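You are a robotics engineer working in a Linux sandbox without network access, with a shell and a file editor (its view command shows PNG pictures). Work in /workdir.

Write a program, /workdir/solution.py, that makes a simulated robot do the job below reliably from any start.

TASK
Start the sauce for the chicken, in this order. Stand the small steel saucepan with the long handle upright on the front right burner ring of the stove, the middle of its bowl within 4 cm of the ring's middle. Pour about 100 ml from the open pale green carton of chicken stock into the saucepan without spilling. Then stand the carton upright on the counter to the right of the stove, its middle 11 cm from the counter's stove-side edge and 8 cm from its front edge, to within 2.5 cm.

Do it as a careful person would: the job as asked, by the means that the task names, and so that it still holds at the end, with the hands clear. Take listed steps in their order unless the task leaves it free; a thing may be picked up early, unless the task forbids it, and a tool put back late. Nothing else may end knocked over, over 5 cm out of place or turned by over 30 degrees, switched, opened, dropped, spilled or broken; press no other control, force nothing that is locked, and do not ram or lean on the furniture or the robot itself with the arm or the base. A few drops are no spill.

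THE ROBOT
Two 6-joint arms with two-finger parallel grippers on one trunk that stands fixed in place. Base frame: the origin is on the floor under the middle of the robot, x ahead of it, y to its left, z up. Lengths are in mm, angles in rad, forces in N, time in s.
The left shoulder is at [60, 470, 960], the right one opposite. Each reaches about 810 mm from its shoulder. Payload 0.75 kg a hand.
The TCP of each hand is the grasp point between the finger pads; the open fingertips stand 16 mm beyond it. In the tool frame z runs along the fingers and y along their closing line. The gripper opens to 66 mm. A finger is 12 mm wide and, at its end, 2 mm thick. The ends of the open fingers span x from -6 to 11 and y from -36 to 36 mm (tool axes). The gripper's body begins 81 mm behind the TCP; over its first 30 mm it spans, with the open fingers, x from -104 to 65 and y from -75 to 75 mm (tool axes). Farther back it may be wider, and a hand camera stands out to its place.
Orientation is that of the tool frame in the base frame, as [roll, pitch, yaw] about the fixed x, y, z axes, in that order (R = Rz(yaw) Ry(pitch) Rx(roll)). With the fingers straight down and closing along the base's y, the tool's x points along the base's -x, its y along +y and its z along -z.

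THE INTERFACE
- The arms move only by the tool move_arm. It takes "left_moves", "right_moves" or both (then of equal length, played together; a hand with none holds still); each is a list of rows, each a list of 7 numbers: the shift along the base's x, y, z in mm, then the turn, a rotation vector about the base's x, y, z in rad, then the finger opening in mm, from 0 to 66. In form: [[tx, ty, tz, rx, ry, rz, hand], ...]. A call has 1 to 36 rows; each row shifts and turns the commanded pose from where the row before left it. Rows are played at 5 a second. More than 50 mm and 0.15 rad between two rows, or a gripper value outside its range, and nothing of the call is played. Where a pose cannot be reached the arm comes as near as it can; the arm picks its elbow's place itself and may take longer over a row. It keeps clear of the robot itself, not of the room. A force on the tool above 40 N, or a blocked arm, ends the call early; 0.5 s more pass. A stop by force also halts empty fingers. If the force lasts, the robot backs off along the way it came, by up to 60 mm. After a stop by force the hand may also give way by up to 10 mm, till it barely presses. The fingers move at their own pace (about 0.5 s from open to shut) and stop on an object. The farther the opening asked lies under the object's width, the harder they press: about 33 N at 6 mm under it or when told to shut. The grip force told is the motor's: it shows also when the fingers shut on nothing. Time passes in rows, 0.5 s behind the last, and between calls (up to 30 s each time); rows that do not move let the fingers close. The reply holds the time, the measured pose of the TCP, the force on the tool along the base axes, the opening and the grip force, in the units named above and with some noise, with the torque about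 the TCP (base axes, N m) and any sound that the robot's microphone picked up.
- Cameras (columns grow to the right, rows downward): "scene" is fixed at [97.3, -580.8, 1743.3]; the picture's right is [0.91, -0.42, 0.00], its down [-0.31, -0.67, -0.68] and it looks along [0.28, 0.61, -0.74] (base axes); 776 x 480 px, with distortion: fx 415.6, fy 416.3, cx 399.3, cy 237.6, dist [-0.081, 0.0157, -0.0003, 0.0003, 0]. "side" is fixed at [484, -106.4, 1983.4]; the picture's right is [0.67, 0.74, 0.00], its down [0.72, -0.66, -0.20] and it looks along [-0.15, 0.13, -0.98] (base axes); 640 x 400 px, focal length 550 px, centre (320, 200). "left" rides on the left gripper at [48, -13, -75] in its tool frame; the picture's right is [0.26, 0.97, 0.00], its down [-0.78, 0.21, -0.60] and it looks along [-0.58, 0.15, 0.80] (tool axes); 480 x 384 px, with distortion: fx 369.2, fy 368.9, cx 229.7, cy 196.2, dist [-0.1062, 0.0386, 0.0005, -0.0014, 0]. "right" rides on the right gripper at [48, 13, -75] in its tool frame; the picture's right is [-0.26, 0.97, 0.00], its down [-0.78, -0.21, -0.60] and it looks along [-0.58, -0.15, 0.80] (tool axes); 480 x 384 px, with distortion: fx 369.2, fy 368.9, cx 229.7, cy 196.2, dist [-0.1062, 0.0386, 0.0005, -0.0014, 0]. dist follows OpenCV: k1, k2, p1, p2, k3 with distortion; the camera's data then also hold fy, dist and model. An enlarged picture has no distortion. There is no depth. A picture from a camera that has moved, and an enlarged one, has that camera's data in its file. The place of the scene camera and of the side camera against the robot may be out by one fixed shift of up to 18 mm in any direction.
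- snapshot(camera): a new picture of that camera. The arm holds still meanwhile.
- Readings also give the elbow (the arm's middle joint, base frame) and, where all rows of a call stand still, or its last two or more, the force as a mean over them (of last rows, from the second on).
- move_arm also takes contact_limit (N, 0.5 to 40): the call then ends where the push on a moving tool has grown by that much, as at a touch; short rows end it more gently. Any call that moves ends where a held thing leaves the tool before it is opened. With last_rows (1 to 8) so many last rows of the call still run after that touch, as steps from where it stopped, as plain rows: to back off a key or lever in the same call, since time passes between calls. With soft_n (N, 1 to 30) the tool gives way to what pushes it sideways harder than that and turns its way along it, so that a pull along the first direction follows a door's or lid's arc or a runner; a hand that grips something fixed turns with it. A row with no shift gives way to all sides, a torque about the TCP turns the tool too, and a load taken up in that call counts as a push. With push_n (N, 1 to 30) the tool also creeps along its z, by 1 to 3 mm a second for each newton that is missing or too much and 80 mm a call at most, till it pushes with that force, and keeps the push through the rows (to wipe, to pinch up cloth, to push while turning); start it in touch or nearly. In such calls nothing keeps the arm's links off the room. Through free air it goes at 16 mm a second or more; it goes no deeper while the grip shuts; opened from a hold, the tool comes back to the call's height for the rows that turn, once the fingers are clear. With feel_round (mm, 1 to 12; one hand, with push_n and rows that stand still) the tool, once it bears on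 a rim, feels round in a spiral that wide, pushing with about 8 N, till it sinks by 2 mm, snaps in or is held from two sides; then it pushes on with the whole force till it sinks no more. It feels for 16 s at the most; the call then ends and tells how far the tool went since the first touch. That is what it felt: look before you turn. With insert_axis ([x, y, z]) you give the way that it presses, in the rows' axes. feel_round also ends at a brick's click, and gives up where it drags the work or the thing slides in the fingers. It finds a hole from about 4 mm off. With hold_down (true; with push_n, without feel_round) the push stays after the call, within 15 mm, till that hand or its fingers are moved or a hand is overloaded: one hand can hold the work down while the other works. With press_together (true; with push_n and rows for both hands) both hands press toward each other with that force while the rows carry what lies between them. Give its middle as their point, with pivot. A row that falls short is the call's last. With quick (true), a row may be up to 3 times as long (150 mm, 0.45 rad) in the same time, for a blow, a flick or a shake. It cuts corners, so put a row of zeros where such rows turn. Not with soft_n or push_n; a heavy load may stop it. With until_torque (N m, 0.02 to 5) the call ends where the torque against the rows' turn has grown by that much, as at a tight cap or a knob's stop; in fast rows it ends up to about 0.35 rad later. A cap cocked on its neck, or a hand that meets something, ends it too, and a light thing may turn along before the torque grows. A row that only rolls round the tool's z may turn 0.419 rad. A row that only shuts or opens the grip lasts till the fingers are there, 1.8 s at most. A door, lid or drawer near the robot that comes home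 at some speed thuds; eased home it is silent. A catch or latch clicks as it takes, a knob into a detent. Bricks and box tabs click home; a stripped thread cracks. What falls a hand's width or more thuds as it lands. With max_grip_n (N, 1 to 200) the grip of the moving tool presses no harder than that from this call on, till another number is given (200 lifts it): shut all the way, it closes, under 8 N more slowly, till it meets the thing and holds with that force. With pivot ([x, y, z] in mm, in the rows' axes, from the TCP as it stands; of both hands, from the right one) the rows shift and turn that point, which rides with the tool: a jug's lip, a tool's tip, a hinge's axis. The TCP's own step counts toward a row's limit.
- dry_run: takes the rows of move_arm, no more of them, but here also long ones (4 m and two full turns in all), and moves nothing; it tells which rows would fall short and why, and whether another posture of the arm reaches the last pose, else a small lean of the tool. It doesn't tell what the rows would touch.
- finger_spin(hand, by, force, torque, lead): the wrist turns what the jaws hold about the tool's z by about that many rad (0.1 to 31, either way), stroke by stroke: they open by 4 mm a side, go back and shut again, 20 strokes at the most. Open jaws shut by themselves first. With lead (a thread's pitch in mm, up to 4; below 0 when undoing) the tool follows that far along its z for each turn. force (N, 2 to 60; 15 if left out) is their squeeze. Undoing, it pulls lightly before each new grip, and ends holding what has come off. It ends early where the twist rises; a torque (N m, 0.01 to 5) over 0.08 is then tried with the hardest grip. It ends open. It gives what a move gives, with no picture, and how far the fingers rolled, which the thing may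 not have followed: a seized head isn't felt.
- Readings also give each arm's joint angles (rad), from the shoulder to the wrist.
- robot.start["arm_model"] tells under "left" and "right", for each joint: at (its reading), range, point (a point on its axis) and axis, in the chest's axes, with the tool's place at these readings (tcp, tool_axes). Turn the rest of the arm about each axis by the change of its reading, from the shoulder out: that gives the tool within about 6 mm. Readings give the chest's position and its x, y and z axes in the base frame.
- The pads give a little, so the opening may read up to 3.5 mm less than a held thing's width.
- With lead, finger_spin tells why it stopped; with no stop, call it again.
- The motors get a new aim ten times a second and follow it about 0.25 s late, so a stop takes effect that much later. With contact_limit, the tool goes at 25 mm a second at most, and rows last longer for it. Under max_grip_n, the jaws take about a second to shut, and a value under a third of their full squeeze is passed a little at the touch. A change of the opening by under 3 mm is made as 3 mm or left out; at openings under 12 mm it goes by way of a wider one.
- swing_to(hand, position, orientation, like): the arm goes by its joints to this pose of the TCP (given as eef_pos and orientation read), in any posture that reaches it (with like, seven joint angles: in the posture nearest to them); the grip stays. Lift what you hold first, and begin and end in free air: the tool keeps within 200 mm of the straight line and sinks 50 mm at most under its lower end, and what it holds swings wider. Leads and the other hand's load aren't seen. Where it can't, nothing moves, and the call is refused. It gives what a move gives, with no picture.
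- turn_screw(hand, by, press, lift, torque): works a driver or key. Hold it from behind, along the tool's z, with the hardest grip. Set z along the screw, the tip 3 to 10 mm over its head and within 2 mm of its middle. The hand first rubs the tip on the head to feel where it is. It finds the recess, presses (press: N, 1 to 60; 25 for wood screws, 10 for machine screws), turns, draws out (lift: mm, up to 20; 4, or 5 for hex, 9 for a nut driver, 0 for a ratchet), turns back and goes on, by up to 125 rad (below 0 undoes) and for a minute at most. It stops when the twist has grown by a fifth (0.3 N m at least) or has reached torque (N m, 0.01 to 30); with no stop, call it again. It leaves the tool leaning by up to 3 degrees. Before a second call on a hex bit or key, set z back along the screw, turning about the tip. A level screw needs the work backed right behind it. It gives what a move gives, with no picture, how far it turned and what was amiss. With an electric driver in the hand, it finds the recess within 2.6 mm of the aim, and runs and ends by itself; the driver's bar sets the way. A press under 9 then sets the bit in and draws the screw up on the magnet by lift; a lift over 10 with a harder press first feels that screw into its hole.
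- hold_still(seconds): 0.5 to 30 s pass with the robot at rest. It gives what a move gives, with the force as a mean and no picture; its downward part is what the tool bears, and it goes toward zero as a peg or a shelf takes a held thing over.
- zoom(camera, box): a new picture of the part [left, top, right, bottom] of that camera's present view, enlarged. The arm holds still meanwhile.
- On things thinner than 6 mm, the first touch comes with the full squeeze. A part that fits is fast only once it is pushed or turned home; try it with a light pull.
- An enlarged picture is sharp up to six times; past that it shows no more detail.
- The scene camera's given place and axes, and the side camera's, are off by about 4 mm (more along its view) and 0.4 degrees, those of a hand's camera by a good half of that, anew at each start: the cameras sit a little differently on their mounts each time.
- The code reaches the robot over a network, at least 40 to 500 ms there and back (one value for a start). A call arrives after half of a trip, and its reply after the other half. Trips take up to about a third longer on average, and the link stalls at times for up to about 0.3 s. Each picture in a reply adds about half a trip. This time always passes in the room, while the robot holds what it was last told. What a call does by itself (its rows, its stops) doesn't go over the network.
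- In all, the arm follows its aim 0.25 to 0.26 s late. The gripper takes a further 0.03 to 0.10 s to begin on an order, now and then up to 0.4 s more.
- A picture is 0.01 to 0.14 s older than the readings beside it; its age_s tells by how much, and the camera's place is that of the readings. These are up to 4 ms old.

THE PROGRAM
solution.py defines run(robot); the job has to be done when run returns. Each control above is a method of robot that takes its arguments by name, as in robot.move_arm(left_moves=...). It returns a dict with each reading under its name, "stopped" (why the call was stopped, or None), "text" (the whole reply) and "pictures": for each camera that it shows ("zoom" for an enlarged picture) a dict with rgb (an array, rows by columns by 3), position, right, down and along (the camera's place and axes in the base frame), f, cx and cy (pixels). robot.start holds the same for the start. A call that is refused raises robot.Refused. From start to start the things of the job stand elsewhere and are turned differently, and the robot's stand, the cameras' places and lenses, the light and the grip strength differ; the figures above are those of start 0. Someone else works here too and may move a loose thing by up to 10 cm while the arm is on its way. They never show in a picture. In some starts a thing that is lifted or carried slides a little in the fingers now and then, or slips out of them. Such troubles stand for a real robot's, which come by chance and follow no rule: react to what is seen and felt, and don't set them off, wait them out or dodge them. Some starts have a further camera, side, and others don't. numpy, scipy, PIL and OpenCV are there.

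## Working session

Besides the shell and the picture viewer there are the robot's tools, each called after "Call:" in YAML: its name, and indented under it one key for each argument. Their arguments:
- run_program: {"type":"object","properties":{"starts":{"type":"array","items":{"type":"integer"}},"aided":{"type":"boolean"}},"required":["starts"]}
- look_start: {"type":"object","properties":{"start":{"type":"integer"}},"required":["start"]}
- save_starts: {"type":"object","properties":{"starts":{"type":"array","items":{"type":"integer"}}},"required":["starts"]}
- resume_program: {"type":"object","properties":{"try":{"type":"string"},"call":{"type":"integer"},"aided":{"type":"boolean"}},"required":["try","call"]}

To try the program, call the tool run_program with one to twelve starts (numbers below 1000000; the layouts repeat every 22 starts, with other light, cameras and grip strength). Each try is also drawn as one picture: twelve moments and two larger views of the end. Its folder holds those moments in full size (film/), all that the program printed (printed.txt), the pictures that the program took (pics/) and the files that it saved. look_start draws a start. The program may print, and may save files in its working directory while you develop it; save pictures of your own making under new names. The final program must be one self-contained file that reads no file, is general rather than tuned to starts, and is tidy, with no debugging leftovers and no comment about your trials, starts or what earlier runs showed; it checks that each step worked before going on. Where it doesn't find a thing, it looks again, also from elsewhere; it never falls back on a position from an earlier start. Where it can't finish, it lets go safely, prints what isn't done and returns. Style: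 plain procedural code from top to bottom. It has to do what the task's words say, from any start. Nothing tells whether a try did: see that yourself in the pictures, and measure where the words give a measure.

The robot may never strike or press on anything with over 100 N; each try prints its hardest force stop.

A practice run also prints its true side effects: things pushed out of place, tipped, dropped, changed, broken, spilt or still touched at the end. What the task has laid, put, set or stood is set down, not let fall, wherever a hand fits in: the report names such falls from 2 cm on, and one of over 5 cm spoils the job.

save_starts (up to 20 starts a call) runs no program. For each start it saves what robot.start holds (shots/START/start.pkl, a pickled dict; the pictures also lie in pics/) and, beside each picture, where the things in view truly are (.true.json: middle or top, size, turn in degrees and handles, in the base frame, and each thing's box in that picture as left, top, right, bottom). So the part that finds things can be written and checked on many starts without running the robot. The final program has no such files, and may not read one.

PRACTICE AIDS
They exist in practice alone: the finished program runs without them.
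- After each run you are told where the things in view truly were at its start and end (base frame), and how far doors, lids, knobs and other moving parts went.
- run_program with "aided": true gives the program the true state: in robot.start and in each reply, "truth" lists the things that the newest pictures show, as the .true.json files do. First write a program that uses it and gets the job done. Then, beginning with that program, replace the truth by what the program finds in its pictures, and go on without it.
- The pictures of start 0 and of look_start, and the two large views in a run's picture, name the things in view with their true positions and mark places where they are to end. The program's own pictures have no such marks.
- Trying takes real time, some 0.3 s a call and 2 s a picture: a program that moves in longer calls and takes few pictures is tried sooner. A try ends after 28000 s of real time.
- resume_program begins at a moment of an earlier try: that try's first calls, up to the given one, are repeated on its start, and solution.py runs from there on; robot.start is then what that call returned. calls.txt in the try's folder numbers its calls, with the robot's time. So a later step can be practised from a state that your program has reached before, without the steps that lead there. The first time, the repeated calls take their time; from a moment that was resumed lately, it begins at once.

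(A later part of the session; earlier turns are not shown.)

```bash
cd /workdir && cat src/p6*.py src/p5*.py
```

```text
# ---------------------------------------------------------------- taking and setting down

def line_up(plan):
    """Bring the hand over the thing by its own camera; gives the thing's place as the arm has it."""
    name, hand, approach = plan["name"], plan["hand"], plan["approach"]
    outline, least, within = (pan_outline, 0.42, 4) if name == "pan" else (carton_outline, 0.55, 1.5)
    guess, spread = guess_of(plan["start"]), np.array([10, 10, 5, 0.05, 0.04, 0.04, 0.02])
    for k, hover in enumerate(approach[:1] + approach[1:2] * 4):
        move(hand, [as_read(guess, hover)])
        settle(hand, as_read(guess, hover))
        guess, share = locate(look(hand), outline, guess, spread)
        if share < least or apart(pose_of(guess), plan["start"]) > 30:
            raise Trouble(f"the {name} is not where it was")
        guess[2] = np.clip(guess[2], WORKTOP - 10, WORKTOP + 10)
        spread = np.array([5, 5, 3, 0.02, 0.015, 0.015, 0.01])
        miss, spin = step_between(tool_now(hand), as_read(guess, hover))
        if k and abs(miss @ pose_of(guess)[:3, 1]) < within and abs(spin[2]) < within / 60:
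            break
    return guess


def take(plan):
    """Grip the thing and lift it; note how it sits in the hand and how far the reading is off."""
    name, hand, approach = plan["name"], plan["hand"], plan["approach"]
    least, most = (4, 20) if name == "pan" else (50, 62)
    travel(hand, plan["qs"][0])
    guess = line_up(plan)
    state["rise"][hand] = approach[1][2, 3] - approach[-1][2, 3]
    for offset in approach[2:]:
        tool = as_read(guess, offset)
        arrived = follow(hand, tool, 7., 0.05)
        settle(hand, tool, within=3., tries=2)
        if not arrived or np.linalg.norm(step_between(tool_now(hand), tool)[0]) > 9:
            raise Trouble(f"the fingers did not come down beside the {name}")
    if not least < set_grip(hand, 0) < most:
        raise Trouble(f"the fingers did not close on the {name}")
    bias = np.clip(guess[:2] - plan["start"][:2, 3], -16, 16)
    state["load"] = dict(name=name, hand=hand, least=least, bias=pose((*bias, 0)),
                         grip=np.linalg.inv(standing(*guess[:2], guess[3])) @ tool_now(hand),
                         seat=approach[-1], slid=0., marks=None)
    if np.allclose(approach[-1], pouring_grip()):
        state["load"]["marks"] = print_marks(held_view())
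    for _ in range(4):
        carry(plan["way"][:1])
        if load_now()[2, 3] > WORKTOP + LIFT / 2:
            return
    raise Trouble(f"the {name} does not come up")


def load_now():
    load = state["load"]
    return np.linalg.inv(load["bias"]) @ tool_now(load["hand"]) @ np.linalg.inv(load["grip"])


def tilt_now():
    return np.arccos(load_now()[2, 2])


def holding():
    return state["load"] is not None and opening_now(state["load"]["hand"]) > state["load"]["least"]


def held_view():
    """A picture from the holding hand, with the camera's pose in the frame of the thing as taken."""
    hand, seat = state["load"]["hand"], state["load"]["seat"]
    eye = seat @ state["mount"][hand] @ state["correction"][hand]
    return dict(look(hand), eye=eye, pivot=seat[:3, 3])


def print_marks(view):
    """Distinct spots of the print on the carton's near face: their heights and their looks."""
    step = 0.25
    ys, zs = np.meshgrid(np.arange(-28, 28, step), np.arange(0, CARTON_HEIGHT, step))
    pixels = project(view, np.dstack([np.full_like(ys, -CARTON_HALF[0]), ys, zs]))
    face = np.log1p(sample(view["image"], pixels).mean(-1) / 15)
    detail = np.clip(128 + 300 * (face - cv2.GaussianBlur(face, (0, 0), 8)), 0, 255)
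    in_view = cv2.erode(np.uint8(face > 0), np.ones((15, 15)))
    spots, looks = cv2.SIFT_create().detectAndCompute(np.uint8(detail), in_view)
    return (step * np.array([spot.pt[1] for spot in spots]), looks) if len(spots) > 20 else None


def slide_seen(view):
    """How far the carton has slid down since it was taken; None if the picture does not tell.

    The pouring grip shows its print; a grip at the top shows its spout once it hangs low.
    """
    before = state["load"]["marks"]
    if before is None:
        guess, share = locate(view, top_outline, guess_of(pose((5, 0, -28))),
                              [5, 1.5, 10, 0.04, 0.012, 0.04, 0.012])
        return -guess[2] if share > 0.5 and guess[2] < -20 else None
    now = print_marks(view)
    pairs = cv2.BFMatcher().knnMatch(before[1], now[1], 2) if now else []
    drops = np.array([before[0][best.queryIdx] - now[0][best.trainIdx]
                      for best, second in pairs if best.distance < 0.8 * second.distance])
    alike = np.abs(drops[:, None] - drops) < 2
    return np.median(drops[alike[alike.sum(1).argmax()]]) if alike.sum(1).max(initial=0) > 15 else None


def check_grip():
    """Make sure that the thing is still held, and allow for a slide of the carton from now on.

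    The pouring grip has room for a long slide, most of which is kept for the pour itself.
    """
    load = state["load"]
    if not holding():
        raise Trouble(f"the {load['name']} slipped out of the fingers")
    slid = slide_seen(held_view()) if load["name"] == "carton" else None
    if slid is not None and abs(slid - load["slid"]) > 2:
        load.update(slid=slid, grip=pose(Z * (slid - load["slid"])) @ load["grip"])
        allowed = 48 if load["marks"] and state["poured"] > ENOUGH_ML else 18
        if slid > allowed and tilt_now() < 0.1:
            raise Trouble("the carton has slid down in the fingers")


def carry(places, mm=10., rad=0.06, exactly=False):
    """Take the held thing through poses, in short calls with a check of the grip after each."""
    load = state["load"]
    path = through([load_now()] + places, mm, rad)
    for first in range(0, len(path), 4):
        tools = [load["bias"] @ place @ load["grip"] for place in path[first:first + 4]]
        arrived = move(load["hand"], tools, 1.5 * mm, 1.5 * rad)
        check_grip()
        if not arrived:
            raise Trouble(f"the {load['name']} met something on its way")
    if exactly:
        settle(load["hand"], load["bias"] @ places[-1] @ load["grip"], within=2.5)


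def set_down():
    """Lower the held thing until the hand sinks no more, then ease the pressure.

    The pan goes no lower than it stood, because a push on its handle would tip it.
    """
    hand, step = state["load"]["hand"], 4
    lowest = 3 if state["load"]["name"] == "pan" else -25
    heights = [load_now()[2, 3] - WORKTOP]
    while heights[-1] > lowest and holding() and move(hand, [pose(-step * Z) @ tool_now(hand)]):
        heights.append(load_now()[2, 3] - WORKTOP)
        patience = 3 if heights[-1] < 5 else 7
        if len(heights) > patience and heights[-1 - patience] - heights[-1] < 4:
            break
    lag = step * (len(heights) - 1) - (heights[0] - heights[-1])
    if lag > 14:
        move(hand, [pose(Z * (lag - 12)) @ tool_now(hand)], mm=8)
    state[state["load"]["name"]] = standing(*load_now()[:2, 3], yaw_of(load_now()))


def let_go():
    """Set down whatever is held, open the hands and lift them clear."""
    if holding():
        set_down()
    state["load"] = None
    for hand in SHOULDER:
        before, rise = tool_now(hand), state["rise"][hand]
        if state["grip"][hand] < OPEN:
            set_grip(hand, OPEN)
        if rise:
            follow(hand, pose(Z * (rise + 8)) @ before, 10., 0.06)
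        state["rise"][hand] = 0


def shift_thing(plan, what):
    if plan is None:
        raise Trouble(f"there is no way to take {what}")
    take(plan)
    carry(plan["way"], exactly=True)
    let_go()


# ---------------------------------------------------------------- finding things

def spread_in(view, yaw=0.):
    """How far a guess may be off; a hand's camera is less sure of its pose than the fixed one."""
    if view["camera"] == "scene":
        return np.array([4, 4, 2, yaw, 0.001, 0.001, 0.001])
    return np.array([9, 9, 7, yaw, 0.04, 0.04, 0.02])


def box(where, half, height):
    return apply(where, list(itertools.product((-half[0], half[0]), (-half[1], half[1]), (0, height))))


def brightness(view, guesses, points):
    """The picture's brightness at a thing's points for each guess; negative where out of sight."""
    pixels = drawn(view, guesses, points)
    return np.where(sample(view["free"], pixels) > 0.99, sample(view["image"], pixels).mean(-1), -1)


def no_cue(view, guesses):
    return 0


def bare_steel(view, guesses):
    """From 0 to 1, along how much of the pan's rim the picture is clearly brighter inside."""
    inside, outside = (brightness(view, guesses, arc(radius, PAN_HEIGHT, 60)) for radius in (62, 88))
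    seen = np.minimum(inside, outside) >= 0
    return (seen & (inside > 1.25 * outside + 8)).sum(1) / np.maximum(seen.sum(1), 20)


def dark_mouth(view, guesses):
    """From 0 to 1, how much darker the mouth of the carton's spout is than the top all round it."""
    mouth = brightness(view, guesses, arc(4, SPOUT_TOP - 3, 6)).min(1)
    top = np.sort(brightness(view, guesses, arc(22, CARTON_HEIGHT, 16)), axis=1)[:, 2]
    return np.maximum(top - mouth, 0) / (top + 20) * (mouth >= 0)


def fit_stove(camera, guess):
    """Each fit takes a close picture; it gives the guess and a mark, at least 1 if it is good."""
    view = look(camera, apply(pose_of(guess), np.vstack(ring_outline(None)) * 1.15))
    spread = np.maximum(spread_in(view), [8, 8, 10, 0, 0.007, 0.007, 0.007])
    guess, share = locate(view, ring_outline, guess, spread)
    return view, guess, share / 0.3


def fit_pan(camera, guess):
    view = look(camera, box(pose_of(guess), (HANDLE_END, HANDLE_END), PAN_HEIGHT))
    guess, _ = locate(view, rim_outline, guess, spread_in(view))
    turned = guess + np.outer(np.arange(240) * 1.5 * DEG, np.eye(7)[3])
    scores = [agreement(view, handle_outline, part, 1.5) for part in np.split(turned, 12)]
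    guess, share = locate(view, pan_outline, turned[np.argmax(scores)], spread_in(view, 0.02))
    return view, guess, (share + 0.35 * bare_steel(view, guess)[0]) / 0.83


def fit_carton(camera, guess):
    view = look(camera, box(pose_of(guess), CARTON_HALF + 30, SPOUT_TOP + 20))
    guess, share = locate(view, carton_outline, guess, spread_in(view, 0.12))
    return view, guess, (share + 0.4 * dark_mouth(view, guess)[0]) / 0.83


def lookouts(target):
    """Names cameras to search with, and takes the hands to one viewpoint after another."""
    yield "scene"
    for hand, heading in (("right", 10), ("left", -50), ("right", 40), ("left", -15)):
        q = plan_view(hand, target, heading + np.array([0, -20, 20]), (50, 40, 60), (340, 420, 520, 680))
        if q is not None:
            travel(hand, q)
            yield hand
            draw_back()
    yield "scene"


def find(name):
    """Search the part of the worktop where a thing can be, and note where it stands."""
    outline, cue, fit, yaws, middle, half = {
        "stove": (ring_outline, no_cue, fit_stove, [0], (550, -50), (250, 550)),
        "pan": (rim_outline, bare_steel, fit_pan, [0], (0, 160), (200, 360)),
        "carton": (carton_outline, dark_mouth, fit_carton, np.arange(0, 180, 15) * DEG,
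                   (-40, -240), (150, 200))}[name]
    patch = standing(*middle, 0) if name == "stove" else on_stove(middle)
    last_seen, state[name] = state[name], None
    for camera in lookouts(patch[:3, 3] + Z * 70):
        view = look(camera, box(patch, np.add(half, 50), SPOUT_TOP))
        guesses, fits = likely_places(view, outline, cue, patch[:2, 3], half, yaws, 4), []
        if last_seen is not None:
            guesses.insert(1, guess_of(last_seen))
        for guess in guesses:
            view, guess, mark = fit(camera, guess)
            as_expected = last_seen is not None and apart(pose_of(guess), last_seen) < 30
            fits.append((view, guess, mark + 0.15 * as_expected))
            if mark > 1.2:
                break
        view, guess, mark = max(fits, key=lambda found: found[2])
        if mark >= 1:
            state[name] = standing(*guess[:2], guess[3])
            if camera == "scene" and name == "stove":
                eye = state[name] @ eye_in(view, guess)
                state["correction"][camera] = np.linalg.inv(camera_pose(view)) @ eye
            elif camera == "scene":
                sight = guess[:3] + Z * PAN_HEIGHT - view["eye"][:3, 3]
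                state[name][:2, 3] += sight[:2] * (WORKTOP - guess[2]) / sight[2]
            return
    raise Trouble(f"the {name} is not to be seen")


def take_bearings():
    """Measure the stove with the right hand, so that the fixed camera agrees with the arm."""
    places = []
    for heading in (50, 15, 80, -15):
        target = apply(state["stove"], (0, 50, 0))
        q = plan_view("right", target, heading + np.array([0, -12, 12]), (55, 65, 45), (350, 400, 460))
        if q is not None and len(places) < 2:
            travel("right", q)
            guess, share = locate(look("right"), ring_outline, guess_of(state["stove"]),
                                  [14, 14, 7, 0, 0.05, 0.05, 0.03])
            if share > 0.4:
                places.append(guess[:2])
    if places:
        shift = pose((*np.mean(places, axis=0) - state["stove"][:2, 3], 0))
        eye = camera_pose(state["robot"].start["pictures"]["scene"])
        state["correction"]["scene"] = np.linalg.inv(eye) @ shift @ eye @ state["correction"]["scene"]
        state["stove"] = shift @ state["stove"]
    draw_back()


def calibrate_right_camera():
    """Find how the camera sits on its mount from where it sees its own fingers."""
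    mount = state["mount"]["right"]
    view = as_view("right", state["robot"].start["pictures"]["right"])
    view.update(eye=mount, pivot=mount[:3, 3], free=np.ones_like(view["free"]))
    guess, share = locate(view, finger_outline, np.zeros(7), [2.2, 2.2, 2.2, 0, 0.004, 0.004, 0.004])
    if share > 0.45:
        state["correction"]["right"] = np.linalg.inv(mount) @ eye_in(view, guess)
```

```bash
cd /workdir && cat dev/mk.sh dev/shim.py dev/e_res.py dev/e_a.py dev/t59.py dev/ed.py dev/t58.py; ls runs
```

```text
#!/bin/bash
# usage: mk.sh [experiment.py]   (with the dev logger)
cd /workdir; cat src/p[1-8]*.py "$@" dev/shim.py > solution.py; python3 -m py_compile solution.py

import copy, pickle, traceback, sys
cv2.setNumThreads(1)
np.set_printoptions(precision=1, suppress=True, linewidth=200)
LOG=[]; NOTE=[]
def note(*a): NOTE.append(' '.join(map(str,(state['robot'].n,)+a))); open('notes.txt','w').write('\n'.join(NOTE)+'\n')
class Spy:
    def __init__(s,r): s.r=r; s.start=r.start; s.Refused=r.Refused; s.truth={}; s.keep(r.start); s.n=0
    def keep(s,x):
        for t in x.get('truth') or []: s.truth[t['name']]=t
    def __getattr__(s,k):
        def f(**kw):
            x=getattr(s.r,k)(**kw); s.keep(x); s.n+=1
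            if x.get('stopped'): note('STOP',x['stopped'])
            extra=[l for l in x['text'].split('\n') if not l.startswith(('left','right','chest','t:','taken','truth')) and 'times' not in l and 'stops so far' not in l and 'stopped in' not in l]
            if extra: note('TEXT',extra)
            y=dict(x); y.pop('truth',0); y['pictures']={a:dict(b,rgb=cv2.imencode('.jpg',b['rgb'],[1,96])[1]) for a,b in (x.get('pictures') or {}).items()}
            LOG.append(dict(n=s.n,call=k,kw=kw,reply=y,true={a:true_pose(a) for a in ('stove','pan','carton')} if y['pictures'] else None,tag=sys._getframe(2).f_code.co_name,reading=state.get('reading') and {a:b for a,b in state['reading'].items() if a not in('pictures','truth','text')},
                            st={a:copy.deepcopy(state[a]) for a in ('stove','pan','carton','mount','correction','load','poured','fill') if a in state}))
            return x
        return f
def true_pose(name):
    t=state['robot'].truth.get({'stove':'front right burner','pan':'small saucepan','carton':'stock carton'}[name])
    if t is None: return None
    if name=='stove': return standing(*t['top'][:2],0)
    y=t['yaw']*DEG
    if name=='pan': return standing(t['centre'][0]-84*np.cos(y),t['centre'][1]-84*np.sin(y),y)
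    return standing(*t['centre'][:2],y+np.pi,912)
_locate=locate
def locate(view,outline,expected,spread):
    g,sh=_locate(view,outline,expected,spread); o=outline.__name__[:-8]
    T=true_pose({'ring':'stove','rim':'pan'}.get(o,o)) if o not in ('finger','top') else None
    d=g[:3] if T is None else g[:3]-T[:3,3]; a=g[3] if T is None else wrap(2*(g[3]-yaw_of(T)))/2
    if sys._getframe(1).f_code.co_name!='slide_seen': note('  ',sys._getframe(1).f_code.co_name,view['camera'],o,'at' if T is None else 'err',d,f'{a/DEG:.1f}',g[4:]/DEG,f'sh {sh:.2f}')
    if LOG: LOG[-1].setdefault('fits',[]).append((o,g,sh,expected))
    return g,sh
_take=take
def take(plan):
    note('TAKE',plan['name'],plan['hand'],'cost %.1f'%plan['cost'],plan['approach'][-1][:3,2],plan['approach'][0][:3,3],plan['approach'][0][:3,2],'to yaw %.0f'%(yaw_of(plan['ending'][0])/DEG))
    _take(plan); note('  held',state['load']['grip'][:3,3],opening_now(plan['hand']),'bias',state['load']['bias'][:2,3])
_set_down=set_down
def set_down():
    a=load_now()[:3,3]; _set_down(); note('  down from',a-state['stove'][:3,3],'to',load_now()[:3,3]-state['stove'][:3,3],'tilt %.1f'%(tilt_now()/DEG))
_find=find
def find(name):
    _find(name); T=true_pose(name); S=true_pose('stove')
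    if name!='stove': note('FOUND',name,state[name][:2,3]-state['stove'][:2,3],'%.0f'%(yaw_of(state[name])/DEG),'' if T is None or S is None else f'true {T[:2,3]-S[:2,3]}')
def marked(f):
    def g(camera,guess):
        r=f(camera,guess); NOTE[-1]+=f' mark {r[2]:.2f}'
        if len(NOTE)>1 and 'fit_pan' in NOTE[-2] and ' rim ' in NOTE[-2]: NOTE.pop(-2)
        return r
    return g
fit_pan,fit_carton,fit_stove=map(marked,(fit_pan,fit_carton,fit_stove))
_bear=take_bearings
def take_bearings():
    _bear(); S=true_pose('stove'); note('STOVE',state['stove'][:2,3],'' if S is None else S[:2,3])
def stock_level(view, guess):
    eye, heights = eye_in(view, guess)[:3, 3], np.arange(4, 26, 0.2)
    wall = np.array([arc(70.5, z, 160, np.arctan2(-eye[1], -eye[0]), 0.8) for z in heights])
    colours = sample(view["image"], drawn(view, guess, wall.reshape(-1, 3))[0]).reshape(*wall.shape)
    light, tint = np.log(colours[..., 1] + 10), (colours[..., 1] - colours[..., 2]) / (colours.sum(-1) + 150)
    dip = np.minimum(light[:-14], light[14:]) - light[7:-7]
    drop = (tint[:-14] - tint[14:]) * (tint[:-14] > 0.11)
    score = gaussian_filter1d((np.clip(dip / 0.06, 0, 1) + np.clip(drop / 0.2, 0, 1)).mean(1), 2)
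    return heights[7:-7][score.argmax()], score.max()
_floor=floor_tint
def floor_tint(view,guess):
    t=_floor(view,guess); state.setdefault('dry0',t)
    z,sc=stock_level(view,guess); NOTE.pop()
    if len(NOTE)>1 and NOTE[-1].count(" cov 0.00") and NOTE[-2].count(' cov 0.00'): NOTE.pop()
    note(f"   t{state['reading']['t']:.0f} tilt {tilt_now()/DEG:.2f} cap {capacity(tilt_now()):.0f} cov {covered_share(t,state['dry0']):.2f} lvl {z:.1f} {sc:.2f} rim {LOG[-1]['fits'][-1][2]:.2f} prev {state['poured']:.0f} lip",apply(load_now(),(0,11,177))-state['pan'][:3,3])
    return t
_rc=right_carton
def right_carton(spot):
    _rc(spot)
    try:
        g=[e for e in LOG if e.get('fits') and e['fits'][-1][0]=='rim'][-1]['fits'][-1][1]; wait(8); v,g=watch_pan(g); NOTE.pop(); note('AUDIT level %.1f %.2f'%stock_level(v,g),'est %.0f fill %s'%(state['poured'],state['fill']))
    except Exception as e: note('AUDIT',e)
_cg=check_grip
def check_grip():
    L=state['load']; a=L['slid']
    try: _cg()
    finally:
        if L['slid']!=a: note('  SLID %.1f at tilt %.0f'%(L['slid'],tilt_now()/DEG))
_ss=slide_seen
def slide_seen(view):
    r=_ss(view)
    if r is None and state['load']['marks'] is not None: note('  NO MATCH')
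    return r
_to=tilt_on
def tilt_on(spot,ml):
    if state['fill']:
        if 'watch_pan' in NOTE[-1]: NOTE.pop()
        note('   tilt %.2f gone %.0f step %.0f'%(tilt_now()/DEG,state['fill']-capacity(tilt_now()),ml))
    _to(spot,ml)
_print=print
def print(*a): note('PRINT',*a); _print(*a)
_run=run
def run(robot):
    spy=Spy(robot)
    try: _run(spy)
    finally:
        pickle.dump(dict(start=robot.start,log=LOG),open('log.pkl','wb')); open('notes.txt','w').write('\n'.join(NOTE)+'\n')

import pickle, sys
def restore(robot,name,n):
    R=pickle.load(open(f'/workdir/runs/{name}/log.pkl','rb'))
    class Rb: start=R['start']
    begin(Rb); x=[e for e in R['log'] if e['n']==n+1][0]
    state.update(x['st']); state.update(robot=robot,reading=dict(robot.start)); state['grip']['right']=0.; state['rise']['right']=55
    robot.start=dict(robot.start,pictures=R['start']['pictures'])
    seen=[e for e in R['log'] if e['n']<=n and e.get('fits') and e['fits'][-1][0]=='rim' and e['kw']['camera']=='left'][-1]['fits'][-1][1]
    return R,seen
def peek(seen,z0,what):
    look("left", apply(pose_of(seen), np.vstack([arc(100, PAN_HEIGHT, 12), arc(90, 0, 12)])))
    r=state['reading']; print(state['robot'].n,what,'t%.1f'%r['t'],np.round(apply(load_now(),(0,0,80))-z0,1),'tilt %.2f'%(tilt_now()/DEG),r['right_wrist_force'])
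def run(robot):
    R,seen=restore(robot,'020_start85',247); z0=apply(load_now(),(0,0,80)); peek(seen,z0,'start')
    for k in range(8):
        wait(2); peek(seen,z0,'hold')
    play('right',np.zeros((1,2,3))); wait(1); peek(seen,z0,'zero row')
    play('right',[(-Z*1,Z*0)]); wait(1); peek(seen,z0,'1 mm')
    play('right',[(-Z*2,Z*0)]); wait(1); peek(seen,z0,'2 mm')
    play('right',[(-Z*3,Z*0)]); wait(1); peek(seen,z0,'3 mm')
    play('right',[(-Z*4,Z*0)]); wait(1); peek(seen,z0,'4 mm')
    play('right',[(-Z*4,Z*0)]); wait(1); peek(seen,z0,'4 mm')
import sys,pickle,glob,cv2,numpy as np
sys.path.insert(0,'/workdir/dev')
from mont import mont
R=pickle.load(open(glob.glob(f'/workdir/runs/{sys.argv[1]}*/log.pkl')[0],'rb')); ims=[]
for x in R['log']:
    if x['call']=='zoom' and x['kw']['camera']=='left':
        im=cv2.imdecode(x['reply']['pictures']['zoom']['rgb'],1)[...,::-1]; im=np.ascontiguousarray(cv2.resize(im,(300,240),interpolation=cv2.INTER_AREA)); cv2.putText(im,f"{x['n']} t{x['reading']['t']:.0f}",(3,18),0,.6,(0,0,255),2); ims.append(im)
mont(ims[int(sys.argv[2]) if len(sys.argv)>2 else 0:],'/workdir/dev/m1.png',6)
def sub(f,a,b):
    import glob
    f=glob.glob(f'/workdir/src/{f}*.py')[0] if len(f)==2 else f
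    s=open(f).read(); assert s.count(a)==1,(f,a,s.count(a)); open(f,'w').write(s.replace(a,b))
def redef(f,name,new):
    """replace a top-level function"""
    import glob,re
    f=glob.glob(f'/workdir/src/{f}*.py')[0]; s=open(f).read()
    m=re.search(r'^def '+name+r'\(.*?(?=^\S|\Z)'.replace('.*?','[^\n]*\n.*?'),s,re.S|re.M); assert m,name
    open(f,'w').write(s[:m.start()]+(new.strip('\n')+'\n\n\n' if new.strip() else '')+s[m.end():])
exec(open('/workdir/dev/lib.py').read())
import os
def tool_of(r):
    state['reading']=r; return tool_now('right')
for d in sorted(glob.glob('/workdir/runs/019_*')+glob.glob('/workdir/runs/020_*')):
    nm=os.path.basename(d); R=loadr(nm); L=R['log']; out=[]; last=None
    for i,x in enumerate(L):
        ld=x['st'].get('load')
        if not ld or ld['name']!='carton': last=None; continue
        if x['call']=='move_arm':
            if last is not None:
                # creep between the end of the last move and the latest reading
                a,b=last['reply'],x['reading']; Gi=np.linalg.inv(ld['grip'])
                A,B=tool_of(a)@Gi,tool_of(b)@Gi; rel=np.linalg.inv(A)@B
                dz=apply(B,(0,0,80))-apply(A,(0,0,80)); dt=x['reply']['t']-a['t']
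                if np.linalg.norm(dz)>1.5 or dt>12: out.append(f"{last['n']}:{dt:.0f}s t{np.degrees(np.arccos(A[2,2])):.0f} {np.round(dz,1)}")
            last=x
    print(nm,' | '.join(out))
003_start0
004_start0
005_start0
006_start2
007_start0
008_start0
009_start0
010_start0
011_start1
011_start3
012_start3
013_start3
014_start3
015_start3
015_start8
015_start9
016_start9
017_start44
017_start45
017_start50
017_start52
017_start54
017_start58
017_start59
017_start64
018_start46
018_start48
018_start49
018_start51
018_start55
018_start56
018_start57
018_start60
018_start61
018_start62
018_start63
018_start65
019_start46
019_start49
019_start55
019_start57
019_start62
019_start63
019_start64
019_start66
019_start67
019_start69
019_start74
019_start76
020_start46
020_start49
020_start53
020_start57
020_start62
020_start64
020_start72
020_start73
020_start74
020_start75
020_start84
020_start85
021_start85
```

```bash
cd /workdir && cat src/p3*.py src/p4*.py
```

```text
# ---------------------------------------------------------------- pictures

def camera_pose(picture):
    u, _, vt = np.linalg.svd(np.column_stack([picture[k] for k in ("right", "down", "along")]))
    result = pose(picture["position"])
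    result[:3, :3] = u @ vt
    return result


def project(view, points):
    seen = apply(np.linalg.inv(view["eye"]), points)
    x, y = np.moveaxis(np.clip(seen[..., :2] / np.maximum(seen[..., 2:], 5), -1.5, 1.5), -1, 0)
    k1, k2, p1, p2, k3 = view.get("dist", np.zeros(5))
    r2 = x * x + y * y
    k = 1 + r2 * (k1 + r2 * (k2 + r2 * k3))
    u = view["cx"] + view["f"] * (x * k + 2 * p1 * x * y + p2 * (r2 + 2 * x * x))
    v = view["cy"] + view.get("fy", view["f"]) * (y * k + p1 * (r2 + 2 * y * y) + 2 * p2 * x * y)
    return np.stack([u, v], -1) - 0.5


def sample(image, pixels):
    """The image's values at any array of pixel places; zero outside it."""
    flat = np.asarray(pixels, np.float32).reshape(-1, 2)
    padded = np.pad(flat, ((0, -len(flat) % 2048), (0, 0))).reshape(-1, 2048, 2)
    values = cv2.remap(image, padded, None, cv2.INTER_LINEAR).reshape(-1, *image.shape[2:])
    return values[:len(flat)].reshape(*pixels.shape[:-1], *image.shape[2:])


def finger_hull(side, opening):
    inner = opening / 2 - 2
    return np.array([(x, side * (inner + y), z) for z, xs, ys in
                     ((18, (-3, 12), (0, 6)), (-45, (-16, 30), (0, 30))) for x in xs for y in ys])


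def as_view(camera, picture):
    """A picture with its camera's corrected pose, and the part that the fingers leave free."""
    view = dict(picture, camera=camera, eye=camera_pose(picture) @ state["correction"][camera])
    view["image"] = cv2.GaussianBlur(picture["rgb"].astype(np.float32), (0, 0), 0.8)
    view["free"] = np.ones(picture["rgb"].shape[:2], np.float32)
    view["pivot"] = view["eye"][:3, 3]
    if camera in SHOULDER:
        tool = camera_pose(picture) @ np.linalg.inv(state["mount"][camera])
        view["pivot"] = tool[:3, 3]
        for side in (-1, 1):
            hull = project(view, apply(tool, finger_hull(side, opening_now(camera))))
            cv2.fillConvexPoly(view["free"], cv2.convexHull(hull.astype(np.int32)), 0)
    return view


def look(camera, points=None):
    """A new picture; with points, an enlarged one of the part that holds them."""
    robot = state["robot"]
    if points is not None:
        whole = robot.start["pictures"][camera]
        eye = tool_now(camera) @ state["mount"][camera] if camera in SHOULDER else camera_pose(whole)
        pixels = project(dict(whole, eye=eye @ state["correction"][camera]), points)
        size = whole["rgb"].shape[1::-1]
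        low, high = np.clip(pixels.min(0), 0, size), np.clip(pixels.max(0), 0, size)
        if (high - low).min() > 20:
            reply = robot.zoom(camera=camera, box=[int(v) for v in (*low, *high)])
            return as_view(camera, reply["pictures"]["zoom"])
    return as_view(camera, robot.snapshot(camera=camera)["pictures"][camera])


# ---------------------------------------------------------------- fitting outlines to pictures
# A guess has seven numbers: an upright thing's place and yaw, and the turn by which the camera
# (for a hand's camera, the whole hand) is off its reading.

def guess_of(where, error=(0, 0, 0)):
    return np.r_[where[:3, 3], yaw_of(where), error]


def pose_of(guess):
    return pose(guess[:3], Z * guess[3])


def eye_in(view, guess):
    """The camera's pose in the frame of the guessed thing."""
    eye = pose(view["pivot"], guess[4:]) @ pose(-view["pivot"]) @ view["eye"]
    return np.linalg.inv(pose_of(guess)) @ eye


def as_read(guess, offset):
    """The reading at which the hand truly has the pose `offset` in the guessed thing's frame."""
    return stepped(pose_of(guess) @ offset, np.zeros(3), -guess[4:])


def drawn(view, guesses, points):
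    """The pixels of a thing's points for each guess."""
    guesses = np.atleast_2d(guesses)
    undo = Rotation.from_rotvec(-guesses[:, 4:])
    axes = (undo * Rotation.from_rotvec(guesses[:, 3:4] * Z)).as_matrix()
    origin = undo.apply(guesses[:, :3] - view["pivot"]) + view["pivot"]
    return project(view, points @ axes.transpose(0, 2, 1) + origin[:, None])


def direction_field(view, thin):
    """At each pixel the doubled angle of its edge, or thin bright line, weighted by its clearness."""
    if ("field", thin) not in view:
        image = np.sqrt(view["image"] + 10)
        if thin:
            xx, yy, xy = (cv2.Sobel(image.mean(-1), -1, *d) for d in ((2, 0), (0, 2), (1, 1)))
            field = np.dstack([xx - yy, 2 * xy]) * ((xx + yy < 0) / (np.hypot(xx - yy, 2 * xy) + 1))[..., None]
        else:
            gx, gy = (cv2.Sobel(image, -1, *d) for d in ((1, 0), (0, 1)))
            xx, yy, xy = (gx * gx).sum(-1), (gy * gy).sum(-1), (gx * gy).sum(-1)
            field = np.dstack([yy - xx, -2 * xy]) / (xx + yy + 6)[..., None]
        view["field", thin] = field * view["free"][..., None]
    return view["field", thin]


def agreement(view, outline, guesses, blur, every=1):
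    """How well, from -1 to 1, the outline runs along the picture's edges for each guess."""
    field = cv2.GaussianBlur(direction_field(view, outline is ring_outline), (0, 0), max(blur, 0.7))
    curves = [curve[::every] for curve in outline(eye_in(view, guesses.mean(0))[:3, 3])]
    inner = np.concatenate([np.arange(len(curve)) > 0 for curve in curves])[1:]
    scores = []
    for part in np.array_split(guesses, len(guesses) // 1000 + 1):
        pixels = drawn(view, part, np.vstack(curves)).astype(np.float32)
        u, v = np.moveaxis(unit(np.diff(pixels, axis=1)[:, inner]), -1, 0)
        edges = sample(field, pixels[:, 1:][:, inner])
        scores.append((edges[..., 0] * (u * u - v * v) + edges[..., 1] * 2 * u * v).mean(1))
    return np.concatenate(scores)


def search(view, outline, expected, spread, count=2500):
    """The guess near the expected one that fits best, by narrowing down a cloud of guesses."""
    random, points = np.random.default_rng(0), np.vstack(outline(eye_in(view, expected)[:3, 3]))
    moved = drawn(view, expected + np.diag(spread), points) - drawn(view, expected, points)
    unsure = np.median(np.linalg.norm(moved, axis=-1), axis=1).max()
    guesses = expected + spread * random.normal(size=(count, 7))
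    for step in 0.12 * 0.62 ** np.arange(7):
        merit = agreement(view, outline, guesses, step * unsure)
        merit *= np.exp(-0.01 * (((guesses - expected) / spread) ** 2).sum(1))
        best = guesses[np.argsort(-merit)[:count // 25]]
        mixed = random.choice(best, (3, count // 2))
        scatter = 0.35 * (mixed[1] - mixed[2]) + step * spread * random.normal(size=mixed[0].shape)
        guesses = np.vstack([best, mixed[0] + scatter])
    return best[0]


def trace(view, pixels, reach, thin):
    """Search across a drawn curve for the edge, or the thin bright line, that it stands for."""
    normal = unit(np.gradient(pixels, axis=0)) @ [[0, 1], [-1, 0]]
    offsets = np.arange(-reach - 3, reach + 3.1, 0.5)
    across = pixels[:, None] + offsets[:, None] * normal[:, None]
    colour, free = sample(view["image"], across), sample(view["free"], across) > 0.99
    if thin:
        grey = colour.mean(-1)
        strength = 2 * np.maximum(grey[:, 6:-6] - np.maximum(grey[:, :-12], grey[:, 12:]), 0)
    else:
        strength = np.linalg.norm(colour[:, 8:-4] - colour[:, 4:-8], axis=-1)
    strength, offsets = np.sqrt(strength) * (free[:, :-12] & free[:, 12:]), offsets[6:-6]
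    backed = strength + 2 * gaussian_filter1d(strength, 2, axis=0, mode="nearest")
    best = (backed * np.exp(-0.25 * (offsets / reach) ** 2)).argmax(1).clip(1, len(offsets) - 2)
    before, peak, after = (strength[np.arange(len(best)), best + k] for k in (-1, 0, 1))
    fine = np.clip(0.5 * (after - before) / np.maximum(2 * peak - before - after, 1e-3), -1, 1)
    in_view = free[:, free.shape[1] // 2]
    found = pixels + normal * (offsets[best] + 0.5 * fine)[:, None]
    return found, normal, np.clip(peak ** 2 / 12 - 0.3, 0, 1) * in_view, in_view


def refine(view, outline, guess, expected, spread):
    """Lay an outline exactly on the edges near it; also gives the share of it that lies on one."""
    for reach in (4, 3, 2):
        curves = outline(eye_in(view, guess)[:3, 3])
        traced = [trace(view, drawn(view, guess, curve)[0], reach, outline is ring_outline)
                  for curve in curves]
        found, normal, weight, in_view = map(np.concatenate, zip(*traced))

        def gaps(guess):
            return ((drawn(view, guess, np.vstack(curves))[0] - found) * normal).sum(1)

        for scale in (reach / 2, reach / 3):
            trust = 0.5 * weight / np.hypot(1, gaps(guess) / scale)
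            guess = least_squares(lambda g: np.r_[trust * gaps(g), (g - expected) / spread], guess,
                                  x_scale=spread, max_nfev=4).x
    (u, v), edges = normal.T, sample(direction_field(view, outline is ring_outline), found)
    along = edges[:, 0] * (v * v - u * u) - edges[:, 1] * 2 * u * v
    on_edge = (np.abs(gaps(guess)) < 1.3) & (along > 0.35)
    return guess, on_edge.sum() / max(in_view.sum(), 0.4 * len(in_view))


def locate(view, outline, expected, spread):
    """The best guess within about `spread` of the expected one, and its share on edges."""
    spread = np.maximum(spread, 1e-5)
    return refine(view, outline, search(view, outline, expected, spread), expected, spread)


def likely_places(view, outline, cue, middle, half, yaws, count):
    """The best few separate guesses from a sweep over a patch of the worktop."""
    step = 5.
    xs, ys = (np.array_split(np.arange(m - h, m + h + 1, step), 4) for m, h in zip(middle, half))
    tiles = [np.array([(x, y, WORKTOP, yaw, 0, 0, 0) for x in some_xs for y in some_ys])
             for some_xs, some_ys, yaw in itertools.product(xs, ys, yaws)]
    blur = 0.4 * step * view["f"] / np.linalg.norm(view["eye"][:3, 3] - (*middle, WORKTOP))
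    scores = np.concatenate([agreement(view, outline, tile, blur, every=2) + 0.3 * cue(view, tile)
                             for tile in tiles])
    guesses, chosen = np.vstack(tiles), []
    for _ in range(count):
        chosen.append(guesses[scores.argmax()])
        scores[np.linalg.norm(guesses[:, :2] - chosen[-1][:2], axis=1) < 16] = -1
    return chosen


# ---------------------------------------------------------------- outlines, as seen from `eye`

def line(a, b, n):
    return np.array(a, float) + np.linspace(0.04, 0.96, n)[:, None] * np.subtract(b, a)


def arc(radius, height, n, middle=0., half=3.1):
    t = middle + np.linspace(-half, half, n)
    return np.column_stack([radius * np.cos(t), radius * np.sin(t), np.full(n, height)])


def ring_outline(eye):
    return [arc(radius, 0, int(0.8 * radius)) + (x, y, 0) for x, y, radius in RINGS]


def rim_outline(eye):
    return [arc(PAN_RADIUS, PAN_HEIGHT, 90), arc(WALL_RADIUS, WALL_TOP, 90)]


def handle_outline(eye):
    axis = line((100, 0, handle_height(100)), (HANDLE_END, 0, handle_height(HANDLE_END)), 40)
    across = HANDLE_RADIUS * unit(np.cross(axis[-1] - axis[0], eye - axis[0]))
    return [axis + across, axis - across]


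def pan_outline(eye):
    return rim_outline(eye) + handle_outline(eye)


def carton_outline(eye):
    """The carton's silhouette, and the mouth of its spout."""
    corners = CARTON_HALF * [(1, 1), (-1, 1), (-1, -1), (1, -1)]
    facing = [eye[1] > CARTON_HALF[1], eye[0] < -CARTON_HALF[0],
              eye[1] < -CARTON_HALF[1], eye[0] > CARTON_HALF[0]]
    curves = [arc(SPOUT_RADIUS, SPOUT_TOP, 24)] if eye[2] > SPOUT_TOP + 15 else []
    for k in range(4):
        a, b = corners[k], corners[(k + 1) % 4]
        if facing[k]:
            curves.append(line((*a, 0), (*b, 0), 12))
        if facing[k] != (eye[2] > CARTON_HEIGHT):
            curves.append(line((*a, CARTON_HEIGHT), (*b, CARTON_HEIGHT), 24))
        if facing[k] != facing[k - 1]:
            curves.append(line((*a, 0), (*a, CARTON_HEIGHT), 40))
    return curves


def top_outline(eye):
    """The far edges of the carton's top and its whole spout, from the hand that holds it."""
    corners = [(x, y, CARTON_HEIGHT) for x, y in CARTON_HALF * [(-1, 1), (1, 1), (1, -1), (-1, -1)]]
    toward, distance = np.arctan2(eye[1], eye[0]), max(np.hypot(*eye[:2]), SPOUT_OUTSIDE)
    sides = arc(SPOUT_OUTSIDE, SPOUT_TOP, 2, toward, np.arccos(SPOUT_OUTSIDE / distance))
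    return ([line(a, b, 24) for a, b in zip(corners, corners[1:])]
            + [line(side - 11 * Z, side, 10) for side in sides]
            + [arc(SPOUT_OUTSIDE, SPOUT_TOP, 40), arc(SPOUT_FLANGE, CARTON_HEIGHT, 30, toward, 1.8)])


def finger_outline(eye):
    """The right hand's open fingers, in its tool frame."""
    far, near = 1 - OPEN / 2, 1 + OPEN / 2
    edges = [((9.7, far, 16), (20.7, far, -20), 30), ((9.7, near, 16), (17, near + 9.6, -15), 25)]
    for y in (far, near):
        edges += [((9.7, y, 16), (-0.5, y, 16), 10), ((-0.5, y, 16), (-10.7, y, -35), 40)]
    return [line(*edge) for edge in edges]


# ---------------------------------------------------------------- choosing views, grips and ways
# An approach is a list of tool poses in a thing's frame. From the first two the hand looks at the
# thing, then it comes straight down; the last is the grip.

def plan_view(hand, target, headings, slopes, distances, obstacles=()):
    """A posture from which the hand's camera looks at a point; earlier choices are preferred."""
    obstacles = surroundings() + list(obstacles)
    above_fingers = turn(np.cross(unit((0.03, -0.12, 1)), Z)) @ np.linalg.inv(state["mount"][hand])
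    options = []
    for choice in itertools.product(*map(enumerate, (headings, slopes, distances))):
        ranks, (heading, slope, distance) = zip(*choice)
        sight = pose(target, Z * heading * DEG) @ turn(Y * (90 + slope) * DEG) @ pose(-Z * distance)
        for roll in np.arange(-3, 4) * 0.5:
            q = joints_for(hand, sight @ turn(Z * (roll - np.pi / 2)) @ above_fingers)
            if q is not None:
                cost = 0.3 * sum(ranks) + 0.15 * abs(roll) + 6 * max(0, 0.25 - ease(q[None]))
                options.append((cost, q))
    for _, q in sorted(options, key=lambda option: option[0]):
        if arm_clearance(hand, [q], obstacles) > 30:
            return q
    return None


def handle_approaches():
    """Approaches to the pan's handle with their costs; a slanting grip lets the pan droop least.

    After repeated trouble the costs are shaken up, so that the hand comes from elsewhere.
    """
    approaches, chance = [], np.random.default_rng(state["troubles"])
    for pitch, roll, flip in itertools.product((45, 55, 30, 15, 0, -15, -30, -45),
                                               (0, -15, 15, -30, 30), (0, 180)):
        if flip or pitch >= 30:
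            grip = (pose((HANDLE_GRIP, 0, handle_height(HANDLE_GRIP)), X * roll * DEG)
                    @ turn(Y * (180 + pitch) * DEG) @ pose(Z * 5, Z * flip * DEG))
            cost = abs(abs(pitch) - 43) / 50 + abs(roll) / 40
            cost += np.clip(state["troubles"] - 1, 0, 3) * 0.4 * chance.random()
            approaches.append((cost, [pose(Z * z) @ grip for z in (104, 59, 0)]))
    return approaches


def carton_approaches():
    """Approaches to the top of the carton's wide faces, with their costs."""
    approaches = []
    for (cost, pitch, x), (extra, back, side) in itertools.product(
            ((0, 50, 10), (0.4, 65, 10), (0.8, 80, 10), (0.5, 45, 16), (1.2, 40, 22)),
            ((0, -50, 30), (0, -50, -30), (0.3, -20, 30), (0.3, -20, -30), (0.6, 10, 0))):
        grip = pose((x, 0, 137), Y * (90 + pitch) * DEG)
        shifts = (back, side, 80), (-4, 0, 55), (0, 0, 0)
        approaches.append((cost + extra, [pose(shift) @ grip for shift in shifts]))
    return approaches


def pouring_grip():
    return pose((-12, 0, 100), Y * 108 * DEG)


def tilted_carton(tilt):
    """The carton's pose, from a spot in the pan, as it tilts to its left; its lip leads the way."""
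    angles = np.array([0, 25, 45, 55, 65, 80]) * DEG
    back = np.interp(tilt, angles, [125, 75, 24, 12, 8, 5])
    height = np.interp(tilt, angles, [210, 210, 202, 192, 180, 160])
    return pose((0, -back, height), -X * tilt) @ pose((0, -SPOUT_RADIUS, -SPOUT_TOP))


def pouring_goals(pan):
    """The easiest ways to pour, each as a cost and the carton's poses as it tilts."""
    grip, obstacles, goals = pouring_grip(), surroundings(but="carton"), []
    off_middle = (0, (0, 0, 0)), (0.6, (-12, -10, 0)), (1.6, (-26, -20, 0))
    for heading, (cost, shift) in itertools.product(np.arange(-48, 80, 6), off_middle):
        spot = standing(*pan[:2, 3], heading * DEG) @ pose(shift)
        places = [spot @ tilted_carton(tilt * DEG) for tilt in range(0, 113, 8)]
        qs = joints_along("right", [place @ grip for place in places])
        if qs is not None:
            gap = min(arm_clearance("right", qs, obstacles),
                      load_clearance(places, carton_balls(), obstacles))
            if gap > 6:
                goals.append((cost + 8 * max(0, 0.4 - ease(qs)) + max(0, 25 - gap) / 8, places))
    return sorted(goals, key=lambda goal: goal[0])[:5]


def standing_goals(place, costs, rise):
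    """Goals at a place in the stove's frame, for yaws in degrees with their costs."""
    return [(cost, [pose(Z * z) @ on_stove(place, yaw * DEG) for z in (0, rise / 2, rise)])
            for yaw, cost in costs]


def way_between(start, end, turned, lead, bow):
    """Poses of a lifted thing: with lead 1 it turns first, with -1 last; it bows to the robot."""
    way = []
    for s in np.linspace(0, 1, 17):
        spin, shift = s + lead * min(s, 1 - s), s - lead * min(s, 1 - s)
        x, y = start[:2, 3] + shift * (end - start)[:2, 3] - (bow * np.sin(np.pi * s), 0)
        way.append(standing(x, y, yaw_of(start) + spin * turned, WORKTOP + LIFT))
    return way


def plan_move(name, starts, approaches, goals, hands=("right",), q=None):
    """The easiest way to take a thing from one of its poses to one of the goals; None if none."""
    balls = pan_balls() if name == "pan" else carton_balls()
    obstacles, ways = surroundings(but=name, worktop=False), []
    for start, (cost, ending), lead, bow in itertools.product(starts, goals, (0, 1, -1), (0, 40)):
        at_first = load_clearance([pose(Z * LIFT) @ start], balls, obstacles)
        for turned in (yaw_of(ending[0]) - yaw_of(start)) % (2 * np.pi) - np.array([0, 2 * np.pi]):
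            if abs(turned) < 4.2:
                way = way_between(start, ending[0], turned, lead, bow)
                gap = load_clearance(way, balls, obstacles)
                if gap > min(12, at_first - 2):
                    extra = 0.1 * abs(turned) + bow / 200 + max(0, 45 - gap) / 30
                    ways.append((cost + extra, start, way, ending))
    options = []
    for hand, first, (cost, approach) in itertools.product(hands, starts, approaches):
        qs = joints_along(hand, through([first @ p for p in approach[:1] + approach], 40, 0.2), q)
        if qs is not None:
            options += [(cost + way_cost, hand, approach, qs, start, way, ending)
                        for way_cost, start, way, ending in ways if start is first]
    obstacles, best = surroundings(but=name), None
    for cost, hand, approach, qs, start, way, ending in sorted(options, key=lambda o: o[0]):
        if best and cost >= best["cost"]:
            break
        if joints_for(hand, ending[0] @ approach[-1], qs[-1]) is None:
            continue
        onward = joints_along(hand, [place @ approach[-1] for place in way + ending], qs[-1])
        if onward is not None:
            qs = np.vstack([qs, onward])
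            gap = arm_clearance(hand, qs, obstacles)
            cost += 8 * max(0, 0.25 - ease(qs)) + max(0, 35 - gap) / 15 + max(0, 10 - gap) / 3
            if gap > -6 and not (best and cost >= best["cost"]):
                best = dict(cost=cost, name=name, hand=hand, approach=approach, qs=qs,
                            start=start, way=way, ending=ending)
    return best


def both_ways_round(carton):
    return [carton, carton @ turn(Z * np.pi)]


def plan_pan_to_ring():
    """The handle is left pointing away from the carton's side, and over the stove if it can be.

    On a ring at the end of the pouring arm's reach, the pan stands a little towards that arm.
    """
    to_arm = (SHOULDER["right"] - state["stove"][:3, 3])[:2]
    place = unit(to_arm) * np.interp(np.linalg.norm(to_arm), (740, 790), (0, 12))
    yaws = [(yaw, abs(yaw - 105) / 120) for yaw in (75, 90, 110, 130, 150, 170, 190)]
    return plan_move("pan", [state["pan"]], handle_approaches(), standing_goals(place, yaws, 50),
                     SHOULDER)


def plan_pouring(carton, goals):
    approaches = [(cost, poses + [pouring_grip()]) for cost, poses in carton_approaches()]
    return plan_move("carton", both_ways_round(carton), approaches, goals)


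def plan_carton_to_stage(goals):
    """To a pose at the counter's corner from which the carton can be taken for pouring."""
    pours = [(yaw, plan_pouring(on_stove(STAGE, yaw * DEG), goals)) for yaw in range(-30, 61, 15)]
    yaws = [(yaw, pour["cost"]) for yaw, pour in pours if pour]
    return plan_move("carton", both_ways_round(state["carton"]), carton_approaches(),
                     standing_goals(STAGE, yaws, 55))


def plan_carton_to_place(starts, approaches, rise, q=None):
    yaws = [(yaw, abs(yaw) / 150) for yaw in range(-45, 106, 15)]
    return plan_move("carton", starts, approaches, standing_goals(CARTON_PLACE, yaws, rise), q=q)
```

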